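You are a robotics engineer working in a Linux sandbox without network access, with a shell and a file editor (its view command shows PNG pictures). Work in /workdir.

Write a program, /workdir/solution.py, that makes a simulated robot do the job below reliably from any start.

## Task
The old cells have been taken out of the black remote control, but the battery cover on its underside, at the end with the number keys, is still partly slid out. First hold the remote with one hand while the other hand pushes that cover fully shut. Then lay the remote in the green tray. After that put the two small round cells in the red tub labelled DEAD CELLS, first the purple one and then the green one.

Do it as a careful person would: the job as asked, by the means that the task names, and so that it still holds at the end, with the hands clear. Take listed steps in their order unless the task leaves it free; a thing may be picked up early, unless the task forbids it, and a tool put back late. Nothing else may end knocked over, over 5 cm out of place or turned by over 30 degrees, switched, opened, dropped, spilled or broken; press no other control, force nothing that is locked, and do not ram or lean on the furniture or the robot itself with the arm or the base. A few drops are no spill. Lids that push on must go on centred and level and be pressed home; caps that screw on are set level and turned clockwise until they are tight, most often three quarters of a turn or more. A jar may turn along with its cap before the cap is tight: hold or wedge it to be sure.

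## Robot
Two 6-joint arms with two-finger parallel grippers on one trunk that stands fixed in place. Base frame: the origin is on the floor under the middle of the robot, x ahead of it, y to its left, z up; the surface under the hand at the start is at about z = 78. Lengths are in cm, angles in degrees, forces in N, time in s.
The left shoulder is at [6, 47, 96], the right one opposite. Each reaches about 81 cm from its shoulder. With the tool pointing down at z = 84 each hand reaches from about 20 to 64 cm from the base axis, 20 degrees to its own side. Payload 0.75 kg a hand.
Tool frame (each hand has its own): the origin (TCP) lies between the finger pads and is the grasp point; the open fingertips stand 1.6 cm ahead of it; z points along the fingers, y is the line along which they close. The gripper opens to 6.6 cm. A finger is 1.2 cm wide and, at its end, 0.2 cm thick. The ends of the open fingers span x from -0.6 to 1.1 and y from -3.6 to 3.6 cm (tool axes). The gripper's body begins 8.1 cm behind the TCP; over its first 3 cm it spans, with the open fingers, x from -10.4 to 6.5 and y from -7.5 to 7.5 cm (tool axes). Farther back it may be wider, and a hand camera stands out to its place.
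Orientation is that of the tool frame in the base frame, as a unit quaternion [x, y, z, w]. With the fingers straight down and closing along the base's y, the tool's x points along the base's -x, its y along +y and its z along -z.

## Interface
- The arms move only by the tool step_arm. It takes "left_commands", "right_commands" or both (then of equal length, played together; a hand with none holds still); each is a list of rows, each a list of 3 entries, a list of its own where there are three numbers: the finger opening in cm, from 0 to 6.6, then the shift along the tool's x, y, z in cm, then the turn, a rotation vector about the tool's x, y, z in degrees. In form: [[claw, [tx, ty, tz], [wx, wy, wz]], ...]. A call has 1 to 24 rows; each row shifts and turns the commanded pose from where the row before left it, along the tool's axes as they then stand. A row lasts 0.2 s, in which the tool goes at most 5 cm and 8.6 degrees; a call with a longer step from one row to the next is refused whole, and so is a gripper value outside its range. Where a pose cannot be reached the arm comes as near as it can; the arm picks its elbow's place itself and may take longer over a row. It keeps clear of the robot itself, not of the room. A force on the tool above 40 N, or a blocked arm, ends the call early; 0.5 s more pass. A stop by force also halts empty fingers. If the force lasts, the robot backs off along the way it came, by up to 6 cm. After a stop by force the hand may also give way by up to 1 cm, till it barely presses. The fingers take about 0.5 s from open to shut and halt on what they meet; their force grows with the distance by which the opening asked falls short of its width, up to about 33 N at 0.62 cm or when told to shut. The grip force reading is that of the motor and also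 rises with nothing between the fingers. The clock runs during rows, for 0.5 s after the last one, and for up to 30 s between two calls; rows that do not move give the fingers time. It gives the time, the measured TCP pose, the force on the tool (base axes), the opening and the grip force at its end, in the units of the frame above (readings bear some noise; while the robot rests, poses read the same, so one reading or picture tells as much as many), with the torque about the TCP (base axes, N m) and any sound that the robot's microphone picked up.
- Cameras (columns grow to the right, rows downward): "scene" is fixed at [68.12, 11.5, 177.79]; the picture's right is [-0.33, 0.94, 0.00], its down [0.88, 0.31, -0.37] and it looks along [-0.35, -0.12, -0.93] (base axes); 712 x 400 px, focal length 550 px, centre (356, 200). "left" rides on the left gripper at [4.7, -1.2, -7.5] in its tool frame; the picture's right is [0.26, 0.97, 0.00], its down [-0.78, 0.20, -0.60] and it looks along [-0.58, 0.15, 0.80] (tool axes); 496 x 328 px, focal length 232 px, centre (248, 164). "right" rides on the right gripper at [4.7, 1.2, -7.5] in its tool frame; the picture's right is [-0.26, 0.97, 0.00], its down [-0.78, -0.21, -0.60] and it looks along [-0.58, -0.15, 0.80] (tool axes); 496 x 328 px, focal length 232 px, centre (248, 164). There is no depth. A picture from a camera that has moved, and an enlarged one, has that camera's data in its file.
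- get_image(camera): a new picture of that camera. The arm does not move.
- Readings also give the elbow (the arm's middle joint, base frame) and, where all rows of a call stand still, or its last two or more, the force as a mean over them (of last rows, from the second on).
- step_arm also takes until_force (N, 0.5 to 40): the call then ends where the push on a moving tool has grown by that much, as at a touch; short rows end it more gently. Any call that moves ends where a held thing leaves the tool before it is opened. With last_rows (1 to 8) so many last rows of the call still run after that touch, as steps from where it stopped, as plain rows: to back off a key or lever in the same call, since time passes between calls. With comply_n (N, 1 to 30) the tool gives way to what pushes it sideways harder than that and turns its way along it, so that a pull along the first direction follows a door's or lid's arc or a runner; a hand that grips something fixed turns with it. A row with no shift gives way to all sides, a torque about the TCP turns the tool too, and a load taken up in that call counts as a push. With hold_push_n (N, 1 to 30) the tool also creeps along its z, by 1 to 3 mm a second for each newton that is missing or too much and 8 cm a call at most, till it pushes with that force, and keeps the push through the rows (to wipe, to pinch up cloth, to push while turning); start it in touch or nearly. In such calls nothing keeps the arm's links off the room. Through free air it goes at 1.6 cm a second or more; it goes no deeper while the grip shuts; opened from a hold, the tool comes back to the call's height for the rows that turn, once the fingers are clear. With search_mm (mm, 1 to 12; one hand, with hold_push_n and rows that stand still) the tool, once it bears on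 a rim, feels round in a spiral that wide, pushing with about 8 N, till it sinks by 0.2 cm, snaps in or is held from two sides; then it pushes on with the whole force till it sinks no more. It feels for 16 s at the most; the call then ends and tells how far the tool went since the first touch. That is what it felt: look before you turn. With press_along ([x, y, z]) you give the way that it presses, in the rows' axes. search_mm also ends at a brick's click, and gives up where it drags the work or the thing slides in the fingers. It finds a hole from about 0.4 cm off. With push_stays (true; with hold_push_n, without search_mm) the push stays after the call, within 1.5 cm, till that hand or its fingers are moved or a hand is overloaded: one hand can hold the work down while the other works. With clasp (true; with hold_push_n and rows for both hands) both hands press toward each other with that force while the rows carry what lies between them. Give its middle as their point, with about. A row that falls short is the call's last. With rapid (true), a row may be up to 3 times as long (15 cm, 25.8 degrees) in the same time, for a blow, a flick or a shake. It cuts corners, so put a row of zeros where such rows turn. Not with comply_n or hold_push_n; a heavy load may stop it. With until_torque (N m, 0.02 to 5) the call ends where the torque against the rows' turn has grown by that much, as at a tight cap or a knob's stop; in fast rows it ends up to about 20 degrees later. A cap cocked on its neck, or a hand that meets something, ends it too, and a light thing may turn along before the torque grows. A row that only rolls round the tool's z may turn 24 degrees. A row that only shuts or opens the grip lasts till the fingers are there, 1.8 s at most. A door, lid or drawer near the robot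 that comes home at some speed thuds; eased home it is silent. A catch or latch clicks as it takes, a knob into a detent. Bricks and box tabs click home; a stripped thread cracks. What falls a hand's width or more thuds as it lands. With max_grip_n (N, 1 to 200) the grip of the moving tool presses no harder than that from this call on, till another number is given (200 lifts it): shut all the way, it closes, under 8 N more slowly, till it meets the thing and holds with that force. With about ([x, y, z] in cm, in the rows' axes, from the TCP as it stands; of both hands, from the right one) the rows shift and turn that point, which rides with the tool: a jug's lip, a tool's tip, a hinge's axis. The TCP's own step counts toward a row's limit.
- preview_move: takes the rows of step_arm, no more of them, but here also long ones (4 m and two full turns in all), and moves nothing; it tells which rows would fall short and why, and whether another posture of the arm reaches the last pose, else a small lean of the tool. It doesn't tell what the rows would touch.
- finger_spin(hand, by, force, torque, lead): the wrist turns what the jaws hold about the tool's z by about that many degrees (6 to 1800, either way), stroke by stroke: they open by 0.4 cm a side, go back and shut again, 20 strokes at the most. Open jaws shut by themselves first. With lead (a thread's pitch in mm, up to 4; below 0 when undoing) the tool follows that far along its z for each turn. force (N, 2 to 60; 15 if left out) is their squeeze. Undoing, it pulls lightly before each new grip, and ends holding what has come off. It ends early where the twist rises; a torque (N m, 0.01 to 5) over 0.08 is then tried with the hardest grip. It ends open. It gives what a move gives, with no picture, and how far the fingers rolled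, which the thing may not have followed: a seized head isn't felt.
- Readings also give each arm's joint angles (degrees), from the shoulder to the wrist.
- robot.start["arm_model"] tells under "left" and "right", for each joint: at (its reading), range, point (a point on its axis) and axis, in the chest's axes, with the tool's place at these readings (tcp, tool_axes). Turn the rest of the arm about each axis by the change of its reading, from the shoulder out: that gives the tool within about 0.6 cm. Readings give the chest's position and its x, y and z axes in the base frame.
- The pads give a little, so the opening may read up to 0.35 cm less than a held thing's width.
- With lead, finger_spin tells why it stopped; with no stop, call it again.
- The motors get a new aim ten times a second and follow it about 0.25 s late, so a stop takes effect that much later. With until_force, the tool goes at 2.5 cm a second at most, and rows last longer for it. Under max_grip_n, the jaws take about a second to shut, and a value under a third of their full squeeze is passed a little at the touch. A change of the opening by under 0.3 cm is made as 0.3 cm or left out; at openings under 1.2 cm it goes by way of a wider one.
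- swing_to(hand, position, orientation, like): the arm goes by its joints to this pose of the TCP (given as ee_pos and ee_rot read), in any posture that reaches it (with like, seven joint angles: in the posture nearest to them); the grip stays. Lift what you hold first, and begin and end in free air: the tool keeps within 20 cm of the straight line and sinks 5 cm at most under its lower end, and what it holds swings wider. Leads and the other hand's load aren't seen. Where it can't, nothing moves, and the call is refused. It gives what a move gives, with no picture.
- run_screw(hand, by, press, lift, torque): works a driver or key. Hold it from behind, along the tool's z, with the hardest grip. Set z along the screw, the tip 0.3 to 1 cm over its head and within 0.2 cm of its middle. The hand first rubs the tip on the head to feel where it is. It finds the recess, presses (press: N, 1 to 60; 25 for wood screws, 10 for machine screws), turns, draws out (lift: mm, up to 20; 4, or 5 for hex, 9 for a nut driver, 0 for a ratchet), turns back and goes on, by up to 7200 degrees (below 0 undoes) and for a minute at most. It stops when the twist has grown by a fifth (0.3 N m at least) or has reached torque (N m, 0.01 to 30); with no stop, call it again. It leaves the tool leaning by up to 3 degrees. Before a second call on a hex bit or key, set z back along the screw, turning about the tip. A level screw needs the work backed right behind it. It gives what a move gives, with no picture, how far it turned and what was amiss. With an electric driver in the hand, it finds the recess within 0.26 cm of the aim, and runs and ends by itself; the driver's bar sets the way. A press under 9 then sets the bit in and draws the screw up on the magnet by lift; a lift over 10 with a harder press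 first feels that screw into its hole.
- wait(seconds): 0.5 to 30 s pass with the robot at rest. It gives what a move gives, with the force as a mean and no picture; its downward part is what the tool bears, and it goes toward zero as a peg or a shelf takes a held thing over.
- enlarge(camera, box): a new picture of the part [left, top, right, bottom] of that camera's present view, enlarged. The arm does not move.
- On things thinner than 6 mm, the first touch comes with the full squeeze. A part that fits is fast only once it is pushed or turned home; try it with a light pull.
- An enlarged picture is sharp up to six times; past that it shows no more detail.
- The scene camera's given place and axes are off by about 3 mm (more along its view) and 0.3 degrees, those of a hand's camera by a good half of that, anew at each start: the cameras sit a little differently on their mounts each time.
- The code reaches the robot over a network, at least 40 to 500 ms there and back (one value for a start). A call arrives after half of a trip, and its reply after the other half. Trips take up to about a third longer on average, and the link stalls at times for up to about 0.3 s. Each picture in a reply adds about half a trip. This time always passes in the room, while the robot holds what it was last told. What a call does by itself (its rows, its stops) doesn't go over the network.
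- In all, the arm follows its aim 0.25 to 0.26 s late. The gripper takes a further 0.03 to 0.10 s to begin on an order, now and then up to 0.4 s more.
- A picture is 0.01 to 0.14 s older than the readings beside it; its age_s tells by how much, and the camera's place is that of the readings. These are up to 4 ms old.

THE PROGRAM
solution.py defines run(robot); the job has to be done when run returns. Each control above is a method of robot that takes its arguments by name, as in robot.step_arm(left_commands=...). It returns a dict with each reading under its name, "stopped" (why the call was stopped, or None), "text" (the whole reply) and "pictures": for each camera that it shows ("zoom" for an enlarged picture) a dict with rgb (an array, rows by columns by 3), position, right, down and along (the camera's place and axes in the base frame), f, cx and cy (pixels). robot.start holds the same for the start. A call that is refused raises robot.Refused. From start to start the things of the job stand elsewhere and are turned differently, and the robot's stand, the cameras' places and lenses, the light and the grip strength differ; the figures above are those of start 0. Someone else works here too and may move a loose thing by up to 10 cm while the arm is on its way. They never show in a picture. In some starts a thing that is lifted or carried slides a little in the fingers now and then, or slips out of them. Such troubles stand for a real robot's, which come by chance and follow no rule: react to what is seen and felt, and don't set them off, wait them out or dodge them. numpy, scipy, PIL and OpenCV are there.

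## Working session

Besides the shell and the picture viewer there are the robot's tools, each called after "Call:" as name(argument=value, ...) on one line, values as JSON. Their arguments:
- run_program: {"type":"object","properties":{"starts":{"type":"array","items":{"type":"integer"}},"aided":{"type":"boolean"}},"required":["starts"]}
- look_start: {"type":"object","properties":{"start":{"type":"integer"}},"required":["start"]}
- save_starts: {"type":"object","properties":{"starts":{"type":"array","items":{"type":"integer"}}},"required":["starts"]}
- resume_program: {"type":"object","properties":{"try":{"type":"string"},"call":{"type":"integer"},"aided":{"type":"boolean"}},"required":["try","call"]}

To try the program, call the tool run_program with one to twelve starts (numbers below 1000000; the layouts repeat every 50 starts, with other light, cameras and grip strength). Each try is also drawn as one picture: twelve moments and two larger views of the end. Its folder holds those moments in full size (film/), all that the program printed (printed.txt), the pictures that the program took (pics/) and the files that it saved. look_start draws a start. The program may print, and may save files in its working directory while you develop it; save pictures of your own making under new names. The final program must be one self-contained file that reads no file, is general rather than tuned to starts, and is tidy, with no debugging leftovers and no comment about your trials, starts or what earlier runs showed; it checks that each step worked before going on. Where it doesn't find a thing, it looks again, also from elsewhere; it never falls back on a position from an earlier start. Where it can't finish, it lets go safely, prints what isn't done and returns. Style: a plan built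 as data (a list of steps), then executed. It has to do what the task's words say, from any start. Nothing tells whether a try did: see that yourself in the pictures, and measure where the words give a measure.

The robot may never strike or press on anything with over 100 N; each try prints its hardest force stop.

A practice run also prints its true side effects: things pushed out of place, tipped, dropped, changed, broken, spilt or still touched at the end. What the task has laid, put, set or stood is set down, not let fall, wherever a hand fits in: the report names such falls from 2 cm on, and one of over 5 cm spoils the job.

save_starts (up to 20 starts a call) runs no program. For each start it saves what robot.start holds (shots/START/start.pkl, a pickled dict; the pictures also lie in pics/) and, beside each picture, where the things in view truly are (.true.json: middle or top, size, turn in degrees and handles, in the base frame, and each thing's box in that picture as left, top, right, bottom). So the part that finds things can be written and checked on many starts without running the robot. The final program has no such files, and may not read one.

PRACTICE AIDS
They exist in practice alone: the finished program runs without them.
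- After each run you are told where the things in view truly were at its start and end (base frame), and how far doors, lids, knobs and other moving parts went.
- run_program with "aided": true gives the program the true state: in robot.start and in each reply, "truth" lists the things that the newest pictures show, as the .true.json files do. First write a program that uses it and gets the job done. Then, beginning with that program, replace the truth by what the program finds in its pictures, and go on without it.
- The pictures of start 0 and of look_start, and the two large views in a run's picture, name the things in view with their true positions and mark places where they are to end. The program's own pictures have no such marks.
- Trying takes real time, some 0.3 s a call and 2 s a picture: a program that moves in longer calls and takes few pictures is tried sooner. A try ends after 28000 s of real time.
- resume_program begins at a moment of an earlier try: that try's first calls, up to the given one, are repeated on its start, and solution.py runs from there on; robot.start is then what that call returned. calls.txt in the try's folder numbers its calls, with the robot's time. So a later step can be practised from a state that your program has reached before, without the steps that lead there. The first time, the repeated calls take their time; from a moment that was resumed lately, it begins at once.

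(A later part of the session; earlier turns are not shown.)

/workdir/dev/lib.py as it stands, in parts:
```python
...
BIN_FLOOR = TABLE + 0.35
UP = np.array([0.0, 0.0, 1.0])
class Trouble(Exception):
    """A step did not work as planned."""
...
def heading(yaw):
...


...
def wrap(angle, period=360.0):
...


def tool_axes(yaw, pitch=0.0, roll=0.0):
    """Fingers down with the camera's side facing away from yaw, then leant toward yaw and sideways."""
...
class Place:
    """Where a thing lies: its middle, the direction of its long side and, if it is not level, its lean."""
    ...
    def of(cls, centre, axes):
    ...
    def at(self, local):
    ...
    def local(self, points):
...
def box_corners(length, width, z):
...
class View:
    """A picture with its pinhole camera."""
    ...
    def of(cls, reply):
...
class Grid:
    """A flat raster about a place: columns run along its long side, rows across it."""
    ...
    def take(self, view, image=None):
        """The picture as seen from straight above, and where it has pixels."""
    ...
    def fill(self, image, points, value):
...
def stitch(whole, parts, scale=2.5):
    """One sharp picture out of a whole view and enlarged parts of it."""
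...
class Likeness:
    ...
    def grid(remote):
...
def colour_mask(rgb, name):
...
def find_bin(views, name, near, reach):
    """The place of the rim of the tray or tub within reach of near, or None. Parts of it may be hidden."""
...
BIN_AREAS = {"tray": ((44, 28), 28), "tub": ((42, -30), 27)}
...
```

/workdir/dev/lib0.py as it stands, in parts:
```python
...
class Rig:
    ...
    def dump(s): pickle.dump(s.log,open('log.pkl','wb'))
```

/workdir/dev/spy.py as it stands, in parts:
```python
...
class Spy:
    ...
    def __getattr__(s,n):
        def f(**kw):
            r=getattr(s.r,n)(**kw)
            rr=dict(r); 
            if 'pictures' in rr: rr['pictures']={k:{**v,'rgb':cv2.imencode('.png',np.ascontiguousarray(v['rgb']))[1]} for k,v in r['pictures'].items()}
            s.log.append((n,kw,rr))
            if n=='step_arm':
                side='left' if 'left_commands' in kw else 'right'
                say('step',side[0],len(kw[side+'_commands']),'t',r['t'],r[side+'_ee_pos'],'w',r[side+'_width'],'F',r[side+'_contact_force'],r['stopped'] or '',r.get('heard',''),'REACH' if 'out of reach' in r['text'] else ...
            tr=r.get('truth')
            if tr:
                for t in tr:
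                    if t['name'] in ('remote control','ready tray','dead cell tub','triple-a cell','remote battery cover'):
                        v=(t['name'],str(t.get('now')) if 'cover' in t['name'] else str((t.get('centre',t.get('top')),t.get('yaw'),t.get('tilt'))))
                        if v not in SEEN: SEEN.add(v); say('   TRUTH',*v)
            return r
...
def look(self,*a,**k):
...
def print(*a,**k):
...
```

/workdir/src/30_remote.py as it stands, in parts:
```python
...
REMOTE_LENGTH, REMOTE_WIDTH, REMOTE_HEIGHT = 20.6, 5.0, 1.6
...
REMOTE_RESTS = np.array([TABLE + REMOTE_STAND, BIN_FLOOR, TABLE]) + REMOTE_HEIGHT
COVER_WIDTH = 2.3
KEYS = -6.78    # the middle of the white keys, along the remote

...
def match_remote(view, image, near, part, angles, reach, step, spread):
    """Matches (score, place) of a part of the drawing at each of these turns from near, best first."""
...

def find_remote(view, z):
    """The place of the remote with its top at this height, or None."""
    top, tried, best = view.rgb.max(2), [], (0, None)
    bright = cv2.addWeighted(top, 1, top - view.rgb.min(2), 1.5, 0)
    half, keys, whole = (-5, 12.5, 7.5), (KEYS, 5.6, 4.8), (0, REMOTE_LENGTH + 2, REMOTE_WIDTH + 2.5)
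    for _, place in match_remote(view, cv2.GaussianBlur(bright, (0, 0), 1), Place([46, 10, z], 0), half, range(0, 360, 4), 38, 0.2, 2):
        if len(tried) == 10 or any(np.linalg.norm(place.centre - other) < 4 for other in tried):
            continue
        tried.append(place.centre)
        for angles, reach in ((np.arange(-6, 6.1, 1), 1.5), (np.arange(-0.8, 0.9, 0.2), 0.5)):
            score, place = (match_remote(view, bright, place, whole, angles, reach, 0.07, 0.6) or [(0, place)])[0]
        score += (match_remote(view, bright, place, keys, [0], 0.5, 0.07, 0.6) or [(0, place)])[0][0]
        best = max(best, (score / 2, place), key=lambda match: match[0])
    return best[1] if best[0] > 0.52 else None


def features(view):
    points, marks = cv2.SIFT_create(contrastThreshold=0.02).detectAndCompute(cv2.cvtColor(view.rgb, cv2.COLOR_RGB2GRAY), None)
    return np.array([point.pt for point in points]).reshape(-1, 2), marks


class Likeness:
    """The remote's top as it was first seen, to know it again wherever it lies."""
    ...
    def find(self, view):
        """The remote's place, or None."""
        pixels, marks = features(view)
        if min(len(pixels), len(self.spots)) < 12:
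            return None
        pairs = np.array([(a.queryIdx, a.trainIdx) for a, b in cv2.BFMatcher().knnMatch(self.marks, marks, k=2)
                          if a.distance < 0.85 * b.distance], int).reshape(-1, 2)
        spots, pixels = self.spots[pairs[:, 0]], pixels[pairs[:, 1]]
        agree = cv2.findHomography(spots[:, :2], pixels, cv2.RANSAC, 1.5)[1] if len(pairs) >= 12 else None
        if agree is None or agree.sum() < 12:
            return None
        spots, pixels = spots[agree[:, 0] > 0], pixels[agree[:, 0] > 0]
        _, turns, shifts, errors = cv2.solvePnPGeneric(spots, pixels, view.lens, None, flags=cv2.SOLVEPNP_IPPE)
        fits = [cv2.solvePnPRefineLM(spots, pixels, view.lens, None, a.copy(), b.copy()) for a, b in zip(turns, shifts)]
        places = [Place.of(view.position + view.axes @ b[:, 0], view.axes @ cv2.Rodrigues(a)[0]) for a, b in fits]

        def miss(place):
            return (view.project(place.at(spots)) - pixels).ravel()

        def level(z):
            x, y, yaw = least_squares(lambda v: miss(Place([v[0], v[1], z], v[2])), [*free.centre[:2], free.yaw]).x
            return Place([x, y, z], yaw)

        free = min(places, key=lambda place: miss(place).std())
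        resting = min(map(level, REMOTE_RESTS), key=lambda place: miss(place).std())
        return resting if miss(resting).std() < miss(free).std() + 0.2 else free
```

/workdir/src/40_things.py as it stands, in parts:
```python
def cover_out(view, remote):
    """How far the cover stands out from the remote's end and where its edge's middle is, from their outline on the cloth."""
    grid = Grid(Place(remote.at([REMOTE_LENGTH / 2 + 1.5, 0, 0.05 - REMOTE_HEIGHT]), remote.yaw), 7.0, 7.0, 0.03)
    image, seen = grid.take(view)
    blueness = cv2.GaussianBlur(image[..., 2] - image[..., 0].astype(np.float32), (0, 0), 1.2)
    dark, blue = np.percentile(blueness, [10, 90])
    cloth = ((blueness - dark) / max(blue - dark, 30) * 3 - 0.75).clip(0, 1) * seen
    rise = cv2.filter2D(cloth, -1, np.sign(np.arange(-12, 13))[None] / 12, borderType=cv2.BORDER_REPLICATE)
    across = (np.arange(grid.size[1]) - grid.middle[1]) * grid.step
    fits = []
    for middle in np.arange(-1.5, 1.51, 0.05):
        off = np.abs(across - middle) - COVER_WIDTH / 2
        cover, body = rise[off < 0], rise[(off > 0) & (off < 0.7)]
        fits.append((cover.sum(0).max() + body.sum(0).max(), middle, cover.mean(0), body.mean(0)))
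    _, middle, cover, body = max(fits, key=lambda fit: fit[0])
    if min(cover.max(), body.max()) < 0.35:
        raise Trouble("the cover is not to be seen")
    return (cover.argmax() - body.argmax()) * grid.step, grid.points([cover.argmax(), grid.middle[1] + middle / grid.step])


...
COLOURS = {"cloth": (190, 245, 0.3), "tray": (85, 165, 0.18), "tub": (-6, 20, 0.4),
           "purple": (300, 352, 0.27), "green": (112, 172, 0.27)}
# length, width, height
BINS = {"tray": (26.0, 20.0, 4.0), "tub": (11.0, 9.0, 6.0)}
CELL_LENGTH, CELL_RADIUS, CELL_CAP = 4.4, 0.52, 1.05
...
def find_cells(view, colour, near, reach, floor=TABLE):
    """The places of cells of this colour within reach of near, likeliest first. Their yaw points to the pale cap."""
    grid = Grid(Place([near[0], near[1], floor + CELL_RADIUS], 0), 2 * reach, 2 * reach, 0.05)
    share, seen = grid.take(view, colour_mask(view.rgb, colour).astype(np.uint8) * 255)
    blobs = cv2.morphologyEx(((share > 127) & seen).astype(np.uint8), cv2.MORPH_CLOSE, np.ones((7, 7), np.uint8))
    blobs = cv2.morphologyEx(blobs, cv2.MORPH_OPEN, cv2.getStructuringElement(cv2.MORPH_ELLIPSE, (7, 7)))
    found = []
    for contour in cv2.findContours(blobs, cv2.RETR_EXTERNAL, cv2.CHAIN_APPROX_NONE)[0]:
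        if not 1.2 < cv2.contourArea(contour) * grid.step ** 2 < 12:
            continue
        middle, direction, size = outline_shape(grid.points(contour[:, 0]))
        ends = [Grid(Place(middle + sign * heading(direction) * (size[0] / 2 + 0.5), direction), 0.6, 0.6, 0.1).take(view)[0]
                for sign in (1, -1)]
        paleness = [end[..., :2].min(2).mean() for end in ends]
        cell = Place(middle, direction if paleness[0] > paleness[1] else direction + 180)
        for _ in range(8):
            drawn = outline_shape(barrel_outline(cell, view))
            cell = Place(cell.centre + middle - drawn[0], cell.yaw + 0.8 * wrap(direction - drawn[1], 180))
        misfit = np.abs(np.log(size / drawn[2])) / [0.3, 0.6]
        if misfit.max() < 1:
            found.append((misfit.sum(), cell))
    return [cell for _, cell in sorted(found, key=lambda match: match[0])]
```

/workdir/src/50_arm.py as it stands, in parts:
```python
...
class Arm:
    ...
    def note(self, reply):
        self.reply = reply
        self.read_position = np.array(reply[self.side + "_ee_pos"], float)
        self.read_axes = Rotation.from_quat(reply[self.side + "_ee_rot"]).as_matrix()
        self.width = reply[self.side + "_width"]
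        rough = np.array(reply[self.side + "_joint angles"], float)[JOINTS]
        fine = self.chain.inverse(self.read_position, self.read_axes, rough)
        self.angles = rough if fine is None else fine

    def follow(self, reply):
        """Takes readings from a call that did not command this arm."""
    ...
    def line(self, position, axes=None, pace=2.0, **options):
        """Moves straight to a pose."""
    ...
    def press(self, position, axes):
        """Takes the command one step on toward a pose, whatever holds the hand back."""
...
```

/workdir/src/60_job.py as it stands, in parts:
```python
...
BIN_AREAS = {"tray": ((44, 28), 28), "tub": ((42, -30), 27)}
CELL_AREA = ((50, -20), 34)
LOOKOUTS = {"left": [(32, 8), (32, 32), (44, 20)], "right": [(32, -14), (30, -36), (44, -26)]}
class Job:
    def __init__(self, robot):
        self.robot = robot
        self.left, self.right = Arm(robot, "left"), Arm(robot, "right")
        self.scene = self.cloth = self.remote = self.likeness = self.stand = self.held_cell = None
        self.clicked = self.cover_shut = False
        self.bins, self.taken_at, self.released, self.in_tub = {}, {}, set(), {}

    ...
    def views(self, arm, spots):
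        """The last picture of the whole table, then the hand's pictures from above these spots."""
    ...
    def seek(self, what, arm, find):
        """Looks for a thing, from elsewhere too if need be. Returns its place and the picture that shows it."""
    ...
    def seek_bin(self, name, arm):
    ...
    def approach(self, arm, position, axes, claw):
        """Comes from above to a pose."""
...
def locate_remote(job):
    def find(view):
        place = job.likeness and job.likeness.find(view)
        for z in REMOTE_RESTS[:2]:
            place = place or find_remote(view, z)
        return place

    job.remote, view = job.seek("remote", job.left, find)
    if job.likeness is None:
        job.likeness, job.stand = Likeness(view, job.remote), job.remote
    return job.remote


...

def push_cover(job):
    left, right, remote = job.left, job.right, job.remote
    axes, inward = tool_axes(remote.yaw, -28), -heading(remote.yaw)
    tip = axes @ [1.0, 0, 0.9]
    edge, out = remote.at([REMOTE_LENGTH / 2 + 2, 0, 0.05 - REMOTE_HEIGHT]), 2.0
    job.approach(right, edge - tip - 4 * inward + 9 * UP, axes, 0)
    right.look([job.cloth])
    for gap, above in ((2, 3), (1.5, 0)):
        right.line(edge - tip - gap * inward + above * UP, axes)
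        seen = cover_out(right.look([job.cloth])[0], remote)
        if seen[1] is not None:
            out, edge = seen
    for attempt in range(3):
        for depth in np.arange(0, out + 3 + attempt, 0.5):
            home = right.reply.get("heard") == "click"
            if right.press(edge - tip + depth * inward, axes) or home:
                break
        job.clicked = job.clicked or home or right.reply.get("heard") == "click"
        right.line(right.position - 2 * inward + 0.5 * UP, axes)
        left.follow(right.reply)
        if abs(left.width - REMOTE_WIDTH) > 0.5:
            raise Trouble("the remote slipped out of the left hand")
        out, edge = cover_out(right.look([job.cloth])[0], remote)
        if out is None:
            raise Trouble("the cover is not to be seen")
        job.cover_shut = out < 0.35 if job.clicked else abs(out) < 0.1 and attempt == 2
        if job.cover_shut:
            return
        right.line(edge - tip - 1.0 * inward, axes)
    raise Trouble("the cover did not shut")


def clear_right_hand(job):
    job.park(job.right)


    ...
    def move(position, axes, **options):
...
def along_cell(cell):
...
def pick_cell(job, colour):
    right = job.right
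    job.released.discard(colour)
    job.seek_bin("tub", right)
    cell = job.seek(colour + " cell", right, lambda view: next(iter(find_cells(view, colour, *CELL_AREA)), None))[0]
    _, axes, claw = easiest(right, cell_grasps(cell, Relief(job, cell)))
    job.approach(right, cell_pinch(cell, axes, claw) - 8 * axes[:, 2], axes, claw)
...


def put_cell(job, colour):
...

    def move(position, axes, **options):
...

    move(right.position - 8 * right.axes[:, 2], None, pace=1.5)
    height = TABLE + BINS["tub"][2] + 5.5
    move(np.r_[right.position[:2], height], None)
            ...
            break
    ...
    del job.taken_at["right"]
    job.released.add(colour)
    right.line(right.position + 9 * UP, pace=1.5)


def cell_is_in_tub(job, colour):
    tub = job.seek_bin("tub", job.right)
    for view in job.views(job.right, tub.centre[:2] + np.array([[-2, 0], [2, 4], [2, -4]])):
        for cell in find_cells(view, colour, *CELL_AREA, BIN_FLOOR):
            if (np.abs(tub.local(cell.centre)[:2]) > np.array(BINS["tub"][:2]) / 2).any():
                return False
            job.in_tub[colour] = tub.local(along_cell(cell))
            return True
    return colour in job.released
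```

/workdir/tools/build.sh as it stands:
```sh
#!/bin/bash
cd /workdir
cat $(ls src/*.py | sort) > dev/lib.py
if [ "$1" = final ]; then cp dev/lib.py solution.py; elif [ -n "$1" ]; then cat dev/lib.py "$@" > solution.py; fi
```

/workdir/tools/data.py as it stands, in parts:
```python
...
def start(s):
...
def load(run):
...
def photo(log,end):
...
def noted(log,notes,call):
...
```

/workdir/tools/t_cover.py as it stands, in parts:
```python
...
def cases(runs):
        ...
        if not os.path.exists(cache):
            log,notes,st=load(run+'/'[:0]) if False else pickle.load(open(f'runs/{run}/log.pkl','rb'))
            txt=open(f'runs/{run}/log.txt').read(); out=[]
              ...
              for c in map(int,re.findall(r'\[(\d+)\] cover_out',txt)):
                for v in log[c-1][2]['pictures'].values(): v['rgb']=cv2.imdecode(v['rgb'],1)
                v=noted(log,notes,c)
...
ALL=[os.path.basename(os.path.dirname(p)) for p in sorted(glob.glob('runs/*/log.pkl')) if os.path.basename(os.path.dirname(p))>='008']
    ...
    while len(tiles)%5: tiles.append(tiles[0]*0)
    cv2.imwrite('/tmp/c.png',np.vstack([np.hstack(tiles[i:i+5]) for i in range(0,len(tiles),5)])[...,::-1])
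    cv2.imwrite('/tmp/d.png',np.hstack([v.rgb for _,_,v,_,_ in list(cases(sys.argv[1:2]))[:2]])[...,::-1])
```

```bash
cd /workdir && python - <<'EOF'
p='src/30_remote.py'; s=open(p).read()
i=s.index('def find_remote'); j=s.index('def features',i)
s=s[:i]+'''def find_remote(view, z):
    """The place of the remote with its top at this height, or None."""
    top, tried, best = view.rgb.max(2), [], (0, None)
    bright = cv2.addWeighted(top, 1, top - view.rgb.min(2), 1.5, 0)
    half, keys, whole = (-5, 12.5, 7.5), (KEYS + 0.3, 7, 4.4), (0, REMOTE_LENGTH + 2, REMOTE_WIDTH + 2.5)
    stages = ((keys, np.arange(-6, 6.1, 2), 2.0, 2), (whole, np.arange(-3, 3.1, 1), 0.5, 0.6), (whole, np.arange(-0.6, 0.7, 0.2), 0.3, 0.6))
    for _, place in match_remote(view, cv2.GaussianBlur(bright, (0, 0), 1), Place([46, 10, z], 0), half, range(0, 360, 4), 38, 0.2, 2):
        if len(tried) == 10 or any(np.linalg.norm(place.centre - other) < 4 for other in tried):
            continue
        tried.append(place.centre)
        scores = []
        for part, angles, reach, spread in stages:
            score, place = (match_remote(view, bright, place, part, angles, reach, 0.07, spread) or [(0, place)])[0]
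            scores.append(score)
        best = max(best, ((scores[0] + scores[-1]) / 2, place), key=lambda match: match[0])
    SCORES.append(best[0])
    return best[1] if best[0] > 0.52 else None
SCORES=[]

'''+s[j:]
open(p,'w').write(s)
EOF
tools/build.sh; cat > /tmp/d.py <<'EOF'
import sys,time; sys.path.insert(0,'tools')
from t_cover import *
from multiprocessing import Pool
cv2.setNumThreads(1)
def one(run):
    out=run+' '
    v,tr=pickle.load(open(f'/tmp/sc_{run}.pkl','rb')); v=View(*v); T={t['name']:t for t in tr}
    p=find_remote(v,88.3); tray=find_bin([v],'tray',*BIN_AREAS['tray']); e=(tray.centre-T['ready tray']['top'])[:2]
    out+='%.2f %s %.1f'%(SCORES[-1],(p.centre-T['remote control']['centre'])[:2]-e,p.yaw); find_remote(v,79.95); out+=' wrong z %.2f'%SCORES[-1]
    lk=Likeness(v,p); cache=f'/tmp/sc2_{run}.pkl'
    if not os.path.exists(cache):
        log,notes,st=pickle.load(open(f'runs/{run}/log.pkl','rb')); en=[i for i,l in enumerate(log) if l[0]=='enlarge']; k=en[17 if run!='009_start0' else 8]+1
        for l in log[k-10:k]:
            for x in l[2].get('pictures',{}).values(): x['rgb']=cv2.imdecode(x['rgb'],1)
        v=photo(log,k); pickle.dump(((v.rgb,v.position,v.axes,v.lens),log[k-10][2].get('truth')),open(cache,'wb'))
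    v,tr=pickle.load(open(cache,'rb')); v=View(*v); T={t['name']:t for t in tr}
    p=find_remote(v,79.95); out+=' | tray %.2f %s'%(SCORES[-1],p and (p.centre-T['remote control']['centre'])[:2]-e); find_remote(v,88.3); out+=' wrong z %.2f'%SCORES[-1]
    p=lk.find(v); out+=' lk %s'%(p and (p.centre-T['remote control']['centre'])-np.r_[e,0.75])
    return out
def two(s):
    d,T=start(s); v=stitch(View.of({'pictures':{'s':d['pictures']['scene']}}),[]); c=T['remote control']['centre']
    p=find_remote(v,88.3); return '%d %.2f %s'%(s,SCORES[-1],'' if p and np.abs((p.centre-c)[:2]).max()<1.0 else 'BAD')
with Pool(4) as P:
    print('\n'.join(P.map(one,ALL))); print(' | '.join(P.map(two,range(40))))
EOF
nproc; time python /tmp/d.py
```

```text
2
008_start0 0.65 [ 0.15 -0.07] 270.2 wrong z 0.53 | tray 0.64 [ 0.02 -0.03] wrong z 0.51 lk [-0.06 -0.05 -0.  ]
009_start0 0.65 [ 0.15 -0.07] 270.2 wrong z 0.53 | tray 0.53 [-1.98 -0.56] wrong z 0.65 lk [ 0.15 -0.07  0.05]
009_start1 0.73 [-0.09 -0.15] 269.8 wrong z 0.58 | tray 0.65 [-0.02 -0.1 ] wrong z 0.57 lk [-0.11 -0.09 -0.  ]
010_start14 0.65 [-0.13 -0.15] 269.4 wrong z 0.51 | tray 0.48 None wrong z 0.50 lk [-0.01  0.01 -0.  ]
010_start17 0.74 [-0.07 -0.3 ] 269.8 wrong z 0.63 | tray 0.73 [ 0.02 -0.01] wrong z 0.55 lk [ 0.03 -0.04 -0.  ]
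010_start37 0.75 [-0.02 -0.23] 270.0 wrong z 0.58 | tray 0.70 [-0.06  0.02] wrong z 0.60 lk [-0.04  0.02 -0.  ]
010_start5 0.70 [-0.04 -0.13] 269.8 wrong z 0.56 | tray 0.47 None wrong z 0.54 lk [-0.09 -0.03 -0.  ]
010_start8 0.68 [-0.19  0.09] 269.8 wrong z 0.54 | tray 0.65 [ 0.07 -0.1 ] wrong z 0.57 lk [-0.09 -0.08 -0.  ]
011_start10 0.69 [-0.02 -0.02] 270.0 wrong z 0.55 | tray 0.46 None wrong z 0.50 lk [-0.05  0.   -0.  ]
011_start11 0.70 [-0.06 -0.06] 269.8 wrong z 0.57 | tray 0.69 [-0.01 -0.  ] wrong z 0.54 lk [-0.03 -0.01 -0.  ]
011_start12 0.71 [-0.16 -0.05] 269.6 wrong z 0.55 | tray 0.64 [ 0.02 -0.02] wrong z 0.57 lk [-0.14 -0.03 -0.  ]
011_start13 0.70 [-0.21 -0.05] 269.6 wrong z 0.54 | tray 0.65 [0.06 0.08] wrong z 0.58 lk [-0.1   0.16 -0.35]
011_start2 0.75 [-0.2 -0.2] 269.6 wrong z 0.58 | tray 0.71 [-0.03 -0.2 ] wrong z 0.56 lk [-0.08 -0.2  -0.  ]
011_start3 0.72 [-0.14 -0.19] 269.6 wrong z 0.55 | tray 0.65 [-0.01 -0.05] wrong z 0.56 lk [-0.05 -0.05 -0.  ]
011_start4 0.71 [-0.08 -0.08] 270.0 wrong z 0.55 | tray 0.71 [-0.09 -0.06] wrong z 0.54 lk [-0.06 -0.06 -0.  ]
011_start6 0.74 [-0.04  0.11] 269.8 wrong z 0.61 | tray 0.68 [-0.11  0.05] wrong z 0.50 lk [-0.16  0.04 -0.  ]
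011_start7 0.67 [-0.06 -0.06] 270.0 wrong z 0.52 | tray 0.64 [-0.11  0.02] wrong z 0.52 lk [-0.16  0.05 -0.35]
011_start9 0.68 [ 0.02 -0.12] 269.8 wrong z 0.47 | tray 0.61 [0.13 0.04] wrong z 0.55 lk [-0.06  0.11 -0.35]
0 0.68  | 1 0.73  | 2 0.67  | 3 0.71  | 4 0.47 BAD | 5 0.71  | 6 0.74  | 7 0.61  | 8 0.71  | 9 0.68  | 10 0.71  | 11 0.69  | 12 0.71  | 13 0.73  | 14 0.48 BAD | 15 0.46 BAD | 16 0.48 BAD | 17 0.68  | 18 0.70  | 19 0.50 BAD | 20 0.69  | 21 0.69  | 22 0.70  | 23 0.67  | 24 0.73  | 25 0.70  | 26 0.64  | 27 0.73  | 28 0.72  | 29 0.72  | 30 0.46 BAD | 31 0.73  | 32 0.48 BAD | 33 0.68  | 34 0.67  | 35 0.46 BAD | 36 0.65  | 37 0.68  | 38 0.70  | 39 0.48 BAD
real	2m50.466s
user	4m55.477s
sys	0m12.177s
```

```bash
cd /workdir && python - <<'EOF'
p='src/30_remote.py'; s=open(p).read()
i=s.index('def find_remote'); j=s.index('def features',i)
s=s[:i]+'''def find_remote(view):
    """The place of the remote if it lies level, or None."""
    top, tried, best = view.rgb.max(2), [], (0, None)
    bright = cv2.addWeighted(top, 1, top - view.rgb.min(2), 1.5, 0)
    half, keys, whole = (-5, 12.5, 7.5), (KEYS + 0.3, 7, 4.4), (0, REMOTE_LENGTH + 2, REMOTE_WIDTH + 2.5)
    stages = ((whole, np.arange(-6, 6.1, 1), 1.5, 0.6), (keys, [0], 1.5, 2), (whole, np.arange(-0.8, 0.9, 0.2), 0.35, 0.6))
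    for z in REMOTE_RESTS[:2]:
        for _, place in match_remote(view, cv2.GaussianBlur(bright, (0, 0), 1), Place([46, 10, z], 0), half, range(0, 360, 4), 38, 0.2, 2):
            if sum(other[2] == z for other in tried) == 10 or any(np.linalg.norm(place.centre - other) < 4 for other in tried):
                continue
            tried.append(place.centre)
            scores = []
            for part, angles, reach, spread in stages:
                score, place = (match_remote(view, bright, place, part, angles, reach, 0.07, spread) or [(0, place)])[0]
                scores.append(score)
            best = max(best, (np.mean(scores[1:]), place), key=lambda match: match[0])
    SCORES.append(best[0])
    return best[1] if best[0] > 0.55 else None
SCORES=[]

'''+s[j:]
open(p,'w').write(s)
s=open('/tmp/d.py').read()
s=s.replace("; find_remote(v,79.95); out+=' wrong z %.2f'%SCORES[-1]","").replace("; find_remote(v,88.3); out+=' wrong z %.2f'%SCORES[-1]","").replace("find_remote(v,88.3)","find_remote(v)").replace("find_remote(v,79.95)","find_remote(v)").replace("Pool(4)","Pool(2)").replace("    p=lk.find(v); out+=' lk %s'%(p and (p.centre-T['remote control']['centre'])-np.r_[e,0.75])\n","").replace("lk=Likeness(v,p); ","")
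s=s.replace("print('\\n'.join(P.map(one,ALL)))","print('  ||  '.join(P.map(one,ALL[2:])))")
open('/tmp/d.py','w').write(s)
EOF
tools/build.sh; time python /tmp/d.py
```

```text
009_start1 0.73 [-0.09 -0.15] 269.8 | tray 0.64 [-0.03 -0.1 ]  ||  010_start14 0.65 [-0.13 -0.15] 269.4 | tray 0.50 None  ||  010_start17 0.74 [-0.04 -0.3 ] 270.2 | tray 0.73 [ 0.03 -0.02]  ||  010_start37 0.75 [-0.02 -0.23] 270.2 | tray 0.70 [-0.08  0.02]  ||  010_start5 0.70 [-0.05 -0.13] 269.6 | tray 0.54 None  ||  010_start8 0.67 [-0.19  0.09] 269.8 | tray 0.64 [ 0.05 -0.1 ]  ||  011_start10 0.69 [-0.03 -0.02] 269.8 | tray 0.49 None  ||  011_start11 0.70 [-0.06 -0.06] 269.8 | tray 0.68 [-0.03 -0.01]  ||  011_start12 0.70 [-0.17 -0.05] 269.4 | tray 0.63 [ 0.03 -0.02]  ||  011_start13 0.69 [-0.21 -0.05] 269.6 | tray 0.65 [0.06 0.08]  ||  011_start2 0.75 [-0.2 -0.2] 269.6 | tray 0.70 [-0.03 -0.21]  ||  011_start3 0.72 [-0.14 -0.19] 269.6 | tray 0.65 [-0.01 -0.05]  ||  011_start4 0.70 [-0.09 -0.08] 269.8 | tray 0.70 [-0.1  -0.06]  ||  011_start6 0.75 [-0.04  0.11] 269.8 | tray 0.68 [-0.11  0.05]  ||  011_start7 0.67 [-0.06 -0.06] 270.0 | tray 0.65 [-0.09  0.02]  ||  011_start9 0.66 [ 0.02 -0.12] 269.6 | tray 0.60 [0.1  0.04]
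0 0.68  | 1 0.73  | 2 0.67  | 3 0.71  | 4 0.46 BAD | 5 0.70  | 6 0.74  | 7 0.61  | 8 0.71  | 9 0.68  | 10 0.72  | 11 0.68  | 12 0.71  | 13 0.73  | 14 0.51 BAD | 15 0.47 BAD | 16 0.46 BAD | 17 0.69  | 18 0.70  | 19 0.50 BAD | 20 0.69  | 21 0.69  | 22 0.70  | 23 0.67  | 24 0.73  | 25 0.70  | 26 0.64  | 27 0.73  | 28 0.72  | 29 0.72  | 30 0.48 BAD | 31 0.73  | 32 0.47 BAD | 33 0.68  | 34 0.67  | 35 0.47 BAD | 36 0.64  | 37 0.68  | 38 0.69  | 39 0.48 BAD
real	2m51.419s
user	5m32.131s
sys	0m2.601s
```

```bash
cd /workdir && cat > /tmp/n.py <<'EOF'
import sys; sys.path.insert(0,'tools')
from t_cover import *
half, keys, whole = (-5, 12.5, 7.5), (KEYS + 0.3, 7, 4.4), (0, REMOTE_LENGTH + 2, REMOTE_WIDTH + 2.5)
tiles=[]
for run in ['010_start14','010_start5','011_start10','011_start9']:
    v0,tr=pickle.load(open(f'/tmp/sc_{run}.pkl','rb')); v0=View(*v0); lk=Likeness(v0,find_remote(v0))
    v,tr=pickle.load(open(f'/tmp/sc2_{run}.pkl','rb')); v=View(*v); rem=lk.find(v)
    top=v.rgb.max(2); bright = cv2.addWeighted(top, 1, top - v.rgb.min(2), 1.5, 0)
    g=Grid(rem,25,8,0.06); tiles.append(np.hstack([g.take(v)[0],np.dstack([g.take(v,bright)[0]]*3)]))
    for name,im in (('bright',bright),('top',top)):
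        m=match_remote(v,cv2.GaussianBlur(im,(0,0),1),Place([46,10,79.95],0),half,range(0,360,4),38,0.2,2)
        rank=[i for i,(s,p) in enumerate(m) if np.linalg.norm(p.centre-rem.centre)<2 and abs(wrap(p.yaw-rem.yaw))<8]
        m2=match_remote(v,cv2.GaussianBlur(im,(0,0),1),Place([46,10,79.95],0),(KEYS+1,9.2,4.6),range(0,360,4),38,0.2,2)
        rank2=[i for i,(s,p) in enumerate(m2) if np.linalg.norm(p.centre-rem.centre)<2 and abs(wrap(p.yaw-rem.yaw))<8]
        print(run,name,'half',rank[:1],[round(float(m[i][0]),2) for i in rank[:1]+[0]],'inner',rank2[:1],[round(float(m2[i][0]),2) for i in rank2[:1]+[0]],[round(float(match_remote(v,im,rem,p,[0],0.5,0.07,s)[0][0]),2) for p,s in((keys,2),(whole,0.6))])
cv2.imwrite('/tmp/c.png',np.vstack(tiles)[...,::-1])
EOF
python /tmp/n.py
```

```text
010_start14 bright half [] [0.6] inner [] [0.86] [0.78, 0.34]
010_start14 top half [] [0.62] inner [] [0.84] [0.79, 0.33]
010_start5 bright half [16] [0.54, 0.6] inner [76] [0.75, 0.89] [0.82, 0.44]
010_start5 top half [83] [0.48, 0.6] inner [104] [0.72, 0.86] [0.81, 0.34]
011_start10 bright half [] [0.57] inner [164] [0.69, 0.87] [0.77, 0.34]
011_start10 top half [] [0.62] inner [186] [0.67, 0.87] [0.77, 0.33]
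011_start9 bright half [4] [0.55, 0.56] inner [78] [0.73, 0.85] [0.8, 0.37]
011_start9 top half [32] [0.5, 0.6] inner [65] [0.73, 0.84] [0.8, 0.3]
```

View /tmp/c.png

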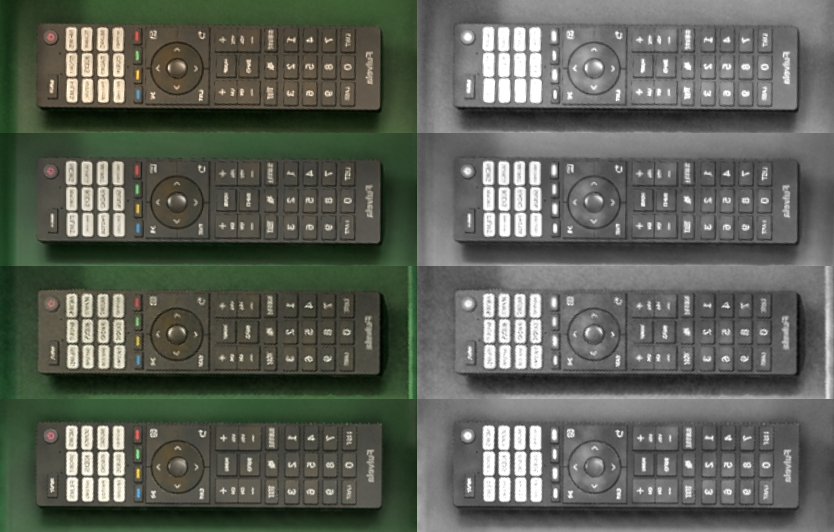

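```bash
cd /workdir && python - <<'EOF'
p='src/30_remote.py'; s=open(p).read()
s=s.replace("    SCORES.append(best[0])\n","").replace("SCORES=[]\n","\n").replace("best[0] > 0.55","best[0] > 0.54")
open(p,'w').write(s)
p='src/40_things.py'; s=open(p).read()
s=s.replace('''    """How far the cover stands out from the remote's end and where its edge's middle is, from their outline on the cloth."""''','''    """How far the cover stands out and where its edge's middle is, from the outline against the cloth; or None."""''')
s=s.replace('''        raise Trouble("the cover is not to be seen")
''','''        return None
''')
s=s.replace("if misfit.max() < 1:","if misfit.max() < 1 and np.linalg.norm(cell.centre[:2] - near[:2]) < reach:")
open(p,'w').write(s)
p='src/60_job.py'; s=open(p).read()
def sub(a,b,new):
    global s
    i=s.index(a); j=s.index(b,i) if b else len(s)
    s=s[:i]+new+s[j:]
sub("    def find(view):\n        place = job.likeness","    if job.likeness is None",'''    job.remote, view = job.seek("remote", job.left, lambda view: (job.likeness and job.likeness.find(view)) or find_remote(view))
''')
sub("def push_cover","def clear_right_hand",'''def push_cover(job):
    """Pushes the cover's edge with the right hand's shut fingertips until it clicks."""
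    left, right, remote = job.left, job.right, job.remote
    axes, inward = tool_axes(remote.yaw, -28), -heading(remote.yaw)
    tip = axes @ [1.0, 0, 0.9]
    out, edge = 2.0, remote.at([REMOTE_LENGTH / 2 + 2, 0, 0.05 - REMOTE_HEIGHT])
    job.approach(right, edge - tip - 4 * inward + 9 * UP, axes, 0)
    right.look([job.cloth])
    for gap, above in ((1.2, 3), (1.3, 0)):
        right.line(edge - tip - gap * inward + above * UP, axes)
        seen = cover_out(right.look([job.cloth])[0], remote)
        out, edge = seen if seen and seen[0] > COVER_FLUSH else (out, edge)
    for extra in (3, 4, 5):
        for depth in np.arange(0, out + extra, 0.5):
            home = right.heard_click
            if right.press(edge - tip + depth * inward, axes) or home:
                break
        job.clicked = job.clicked or home or right.heard_click
        right.line(right.position - 2 * inward + 0.3 * UP, axes)
        left.follow(right.reply)
        if abs(left.width - REMOTE_WIDTH) > 0.5:
            raise Trouble("the remote slipped out of the left hand")
        seen = cover_out(right.look([job.cloth])[0], remote)
        if seen and seen[0] > COVER_FLUSH:
            out, edge = seen
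        elif job.clicked or (seen and seen[0] < COVER_FLUSH / 2 and extra == 5):
            job.cover_shut = True
            return
        right.line(edge - tip - inward, axes)
    raise Trouble("the cover did not shut")


''')
s=s.replace("self.bins, self.taken_at, self.released, self.in_tub = {}, {}, set(), {}","self.bins, self.taken_at, self.released, self.in_tub = {}, {}, {}, {}")
s=s.replace("    job.released.discard(colour)\n","").replace("    job.released.add(colour)\n","    job.released[colour] = True\n")
s=s.replace("    move(right.position - 8 * right.axes[:, 2], None, pace=1.5)\n","    job.released[colour] = False\n    move(right.position - 8 * right.axes[:, 2], None, pace=1.5)\n")
sub("def cell_is_in_tub",None,'''def cell_is_in_tub(job, colour):
    if colour not in job.released:
        return False
    tub, elsewhere = job.seek_bin("tub", job.right), False
    for view in job.views(job.right, tub.centre[:2] + np.array([[-2, 0], [2, 4], [2, -4]])):
        for cell in find_cells(view, colour, *CELL_AREA, BIN_FLOOR):
            if (np.abs(tub.local(cell.centre)[:2]) < np.array(BINS["tub"][:2]) / 2).all():
                job.in_tub[colour] = tub.local(along_cell(cell))
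                return True
            elsewhere = True
    return job.released[colour] and not elsewhere
''')
s=s.replace("CELL_AREA = ((50, -20), 34)","CELL_AREA = ((46, -24), 36)")
open(p,'w').write(s)
p='src/30_remote.py'; s=open(p).read()
s=s.replace("COVER_WIDTH = 2.3\n","COVER_WIDTH, COVER_FLUSH = 2.3, 0.3\n")
open(p,'w').write(s)
p='src/50_arm.py'; s=open(p).read()
s=s.replace('''        self.width = reply[self.side + "_width"]
''','''        self.width, self.heard_click = reply[self.side + "_width"], "click" in str(reply.get("heard"))
''')
open(p,'w').write(s)
EOF
tools/build.sh dev/spy.py; cat > /tmp/o.py <<'EOF'
import sys,time; sys.path.insert(0,'tools')
from t_cover import *
for s in range(40):
    d,T=start(s); v=stitch(View.of({'pictures':{'s':d['pictures']['scene']}}),[])
    for n in ('purple','green'):
        c=find_cells(v,n,*CELL_AREA); ok=[np.linalg.norm(x.centre-T[n]['centre'])<1.5 for x in c]
        if ok!=[True]: print(s,n,[(x.centre[:2],o) for x,o in zip(c,ok)])
for run in ALL:
  for k in ('sc','sc2'):
    v,tr=pickle.load(open(f'/tmp/{k}_{run}.pkl','rb')); v=View(*v)
    for n in ('purple','green'):
        c=find_cells(v,n,*CELL_AREA)
        if len(c)!=1: print(run,n,[x.centre[:2] for x in c])
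EOF
python /tmp/o.py
```

```text
010_start14 green [array([ 44.68, -20.17]), array([55.69,  9.31])]
010_start14 green [array([55.81,  9.31]), array([ 44.68, -20.17])]
```

```bash
cd /workdir && cat > /tmp/p.py <<'EOF'
import sys,time; sys.path.insert(0,'tools')
from t_cover import *
good=[];bad=[]
def feats(v,c,n):
    im=Grid(c,7,3.6,0.04).take(v)[0]; g=Grid(c,7,3.6,0.04)
    m=colour_mask(v.rgb,'cloth').astype(np.uint8)*255; cl=g.take(v,m)[0]>127
    cap=np.median(Grid(Place(c.at([1.65,0,0]),c.yaw),0.6,0.5,0.1).take(v)[0].reshape(-1,3),0)
    bar=np.median(Grid(Place(c.at([-0.4,0,0]),c.yaw),2.4,0.5,0.1).take(v)[0].reshape(-1,3),0)
    return im,np.r_[cap.min()/bar.max(),(cap.max()-cap.min())/cap.max(),min(cl[:22].mean(),cl[-22:].mean())]
for run in ALL:
  for k in ('sc','sc2'):
    v,tr=pickle.load(open(f'/tmp/{k}_{run}.pkl','rb')); v=View(*v); cs=[np.array(t['centre']) for t in tr if 'triple' in t['name']]
    for n in ('purple','green'):
        for c in find_cells(v,n,(50,0),55):
            (good if min(np.linalg.norm(c.centre-x) for x in cs)<1.5 else bad).append(feats(v,c,n)+(n,c.centre[:2]))
for n in('purple','green'):
    F=np.array([g[1] for g in good if g[2]==n]); print(n,len(F),F.min(0),F.max(0))
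for b in bad: print(b[2],b[3],b[1])
t=[g[0] for g in good[::5]][:14]+[b[0] for b in bad][:21]
while len(t)%7: t.append(t[0]*0)
cv2.imwrite('/tmp/c.png',np.vstack([np.hstack(t[i:i+7]) for i in range(0,len(t),7)])[...,::-1])
EOF
python /tmp/p.py
```

```text
purple 36 [1.08 0.   0.33] [1.33 0.22 0.92]
green 36 [1.22 0.   0.07] [1.74 0.18 0.9 ]
green [64.3  48.76] [0.61 0.38 0.13]
green [64.29 48.76] [0.6  0.4  0.13]
green [55.69  9.31] [0.64 0.37 0.  ]
green [54.31 44.75] [0.57 0.35 0.08]
green [55.81  9.31] [0.65 0.36 0.  ]
green [54.31 44.75] [0.57 0.35 0.08]
green [59.76 49.39] [0.55 0.41 0.11]
green [59.78 49.39] [0.52 0.44 0.11]
green [53.87 44.19] [1.11 0.17 0.11]
green [59.44 11.37] [0.98 0.24 0.  ]
green [53.87 44.19] [1.17 0.17 0.11]
green [54.45 54.2 ] [0.6  0.37 0.17]
green [54.45 54.2 ] [0.59 0.38 0.17]
green [60.39 49.08] [0.73 0.3  0.16]
green [60.38 49.07] [0.74 0.32 0.16]
green [57.16 20.2 ] [1.43 0.11 0.01]
green [57.17 20.14] [1.66 0.1  0.  ]
```

View /tmp/c.png

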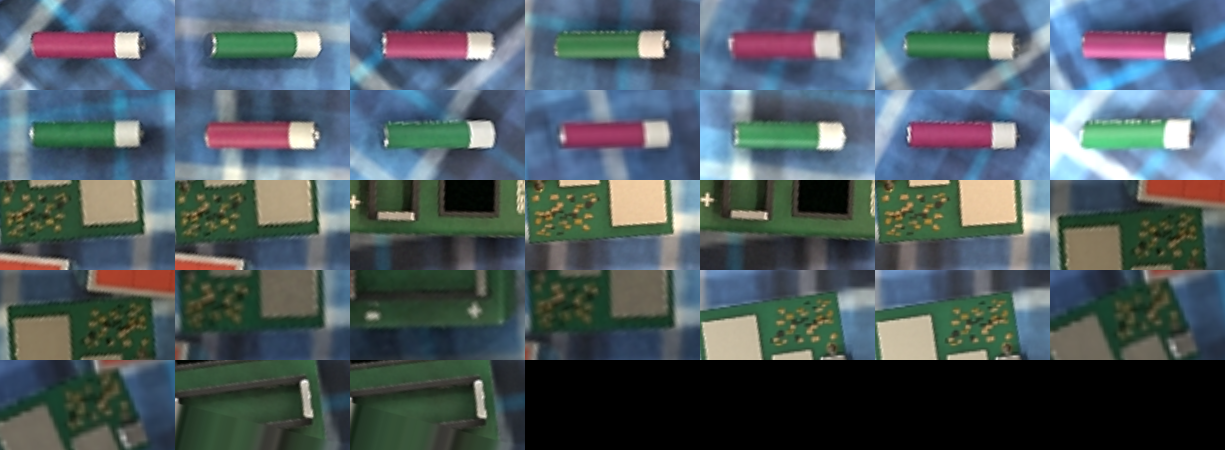

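```bash
cd /workdir && python - <<'EOF'
p='src/40_things.py'; s=open(p).read()
old=s[s.index("        if misfit.max() < 1 and"):s.index("    return [cell for _, cell")]
new='''        around = np.zeros_like(share)
        grid.fill(around, cell.at(box_corners(CELL_LENGTH + 3, 4.5, 0)), 1)
        grid.fill(around, cell.at(box_corners(CELL_LENGTH + 0.6, 2.0, 0)), 0)
        alone = (share[around > 0] > 127).mean() < 0.08
        if misfit.max() < 1 and alone and np.linalg.norm(cell.centre[:2] - near[:2]) < reach:
            barrel = Grid(Place(middle, direction), 2.4, 0.6, 0.1).take(view)[0].max(2).mean()
            found.append((misfit.sum() + 2 * (max(paleness) < 0.9 * barrel), cell))
'''
s=s.replace(old,new)
open(p,'w').write(s)
EOF
tools/build.sh dev/spy.py; python /tmp/p.py; cat > /tmp/q.py <<'EOF'
import sys,time; sys.path.insert(0,'tools')
from t_cover import *
for run in ALL:
    log,notes,st=pickle.load(open(f'runs/{run}/log.pkl','rb')); txt=open(f'runs/{run}/log.txt').read(); out=''
    for c,n,x,y,z in re.findall(r'\[(\d+)\] find_cells (\w+) -> \(P\(\[\s*(\S+)\s+(\S+)\s+([\d.]+)',txt):
        c=int(c)
        if log[c-1][0]=='get_image' and any(k[0]==c for k in notes):
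            for v in log[c-1][2]['pictures'].values():
                if v['rgb'].ndim<3: v['rgb']=cv2.imdecode(v['rgb'],1)
            v=noted(log,notes,c)
        elif log[c-1][0]=='enlarge':
            for l in log[c-10:c]:
                for v in l[2]['pictures'].values():
                    if v['rgb'].ndim<3: v['rgb']=cv2.imdecode(v['rgb'],1)
            v=photo(log,c)
        else: continue
        f=find_cells(v,n,np.array([float(x),float(y)]),6,float(z)-0.52); out+=' '+n[0]+('T' if float(z)>78.7 else '')+str(len(f))
    print(run,out)
EOF
python /tmp/q.py
```

```text
purple 36 [1.08 0.   0.33] [1.33 0.22 0.92]
green 36 [1.22 0.   0.07] [1.74 0.18 0.9 ]
green [55.69  9.31] [0.64 0.37 0.  ]
green [54.31 44.75] [0.57 0.35 0.08]
green [55.81  9.31] [0.65 0.36 0.  ]
green [54.31 44.75] [0.57 0.35 0.08]
green [59.76 49.39] [0.55 0.41 0.11]
green [54.45 54.2 ] [0.6  0.37 0.17]
green [54.45 54.2 ] [0.59 0.38 0.17]
green [60.39 49.08] [0.73 0.3  0.16]
green [60.38 49.07] [0.74 0.32 0.16]
008_start0 
009_start0 
009_start1  p1 p1 p1 p1 p1 p1 p1 p0 pT1 g1 g1 g1 g1 gT1
010_start14 
010_start17  p1 p1 p1 p1 pT1 g1 g1 g1 g1 gT1
010_start37  p1 p1 p1 p1 pT1 g1 g1 g1 g1 gT1
010_start5 
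010_start8  p1 p1 p1 p1 p1 p1 p1 p1 pT1 g1 g1 g1 g1 gT0
011_start10  p1 p1 p1 p1 pT1 g1 g1 g1 g1 gT0 g0 gT0 g0 gT0 g0 gT0 g0 gT0
011_start11  p1 p1 p1 p1 pT1 g1 g1 g1 g1 gT1
011_start12  p1 p1 p1 p1 pT1 g1 g1 g1 g1
011_start13  p1 p1 p1 p1 pT1 g1 g1 g1 g1 gT1
011_start2  p1 p1 p1 p1 pT1 g1 g1 g1 g1 gT1
011_start3  p1 p1 p1 p1 pT1 g1 g1 g1 g1 gT1
011_start4  p1 p1 p1 p1 pT1 g1 g1 g1 g1 gT1
011_start6  p1 p1 p1 p1 pT1 g1 g1 g1 g1 gT1
011_start7  p1 p1 p1 p1 pT1 g1 g1 g1 g1 gT0
011_start9  p1 p1 p1 p1 pT1 g1 g1 g1 g1 gT1
```

```bash
cd /workdir && grep -h "find_cells" runs/011_start7/log.txt | tail -2 | cut -c1-200;  grep -h "find_cells" runs/010_start8/log.txt | tail -2| cut -c1-200; grep -h "find_cells p" runs/009_start1/log.txt | tail -3| cut -c1-200; cat > /tmp/r.py <<'EOF'
import sys,time; sys.path.insert(0,'tools')
from t_cover import *
T=[]
for run,key,k in (('011_start7','green',-1),('010_start8','green',-1),('009_start1','purple',-2)):
    log,notes,st=load(run); txt=open(f'runs/{run}/log.txt').read()
    c,x,y=re.findall(r'\[(\d+)\] find_cells %s -> \(P\(\[\s*(\S+)\s+(\S+)'%key,txt)[k]; c=int(c)
    v=photo(log,c) if log[c-1][0]=='enlarge' else noted(log,notes,c)
    g=Grid(Place([float(x),float(y),78.8],0),12,12,0.05); T.append(np.hstack([g.take(v)[0],np.dstack([g.take(v,colour_mask(v.rgb,key).astype(np.uint8)*255)[0]]*3)]))
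cv2.imwrite('/tmp/c.png',np.hstack(T)[...,::-1])
EOF
python /tmp/r.py
```

```text
[140] find_cells green -> () (0.0s)
[142] find_cells green -> (P([ 32.97 -24.33  78.87] 144.1)) (0.0s)
[131] find_cells green -> (P([ 55.43 -26.61  78.52] 172.7)) (0.0s)
[158] find_cells green -> (P([ 39.69 -37.    78.87] 116.4)) (0.0s)
[94] find_cells purple -> (P([ 64.96 -11.15  78.52] 152.9)) (0.0s)
[96] find_cells purple -> (P([ 64.91 -11.24  78.52] 155.8)) (0.0s)
[125] find_cells purple -> (P([ 50.18 -45.72  78.82] 67.8)) (0.0s)
```

View /tmp/c.png

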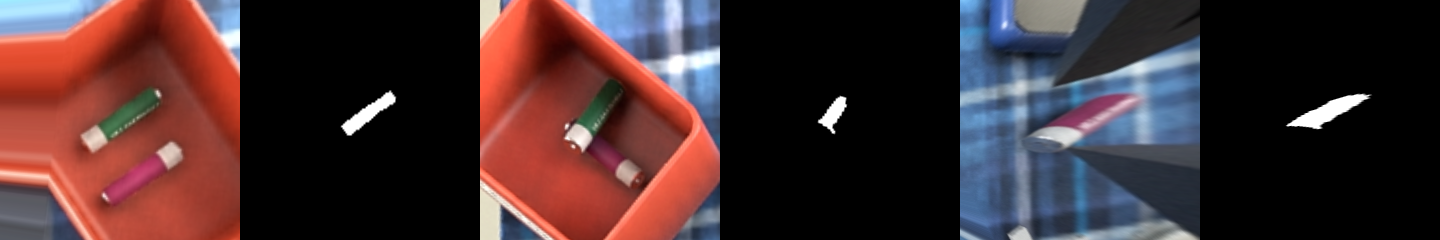

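```bash
cd /workdir && sed -i 's/"green": (112, 172, 0.27)/"green": (98, 172, 0.27)/' src/40_things.py && tools/build.sh dev/spy.py && python /tmp/q.py | grep "0$\|0 [pg]" ; python /tmp/o.py
```

```text
009_start1  p1 p1 p1 p1 p1 p1 p1 p0 pT1 g1 g1 g1 g1 gT1
010_start8  p1 p1 p1 p1 p1 p1 p1 p1 pT1 g1 g1 g1 g1 gT0
011_start10  p1 p1 p1 p1 pT1 g1 g1 g1 g1 gT0 g0 gT0 g0 gT0 g0 gT0 g0 gT0
```

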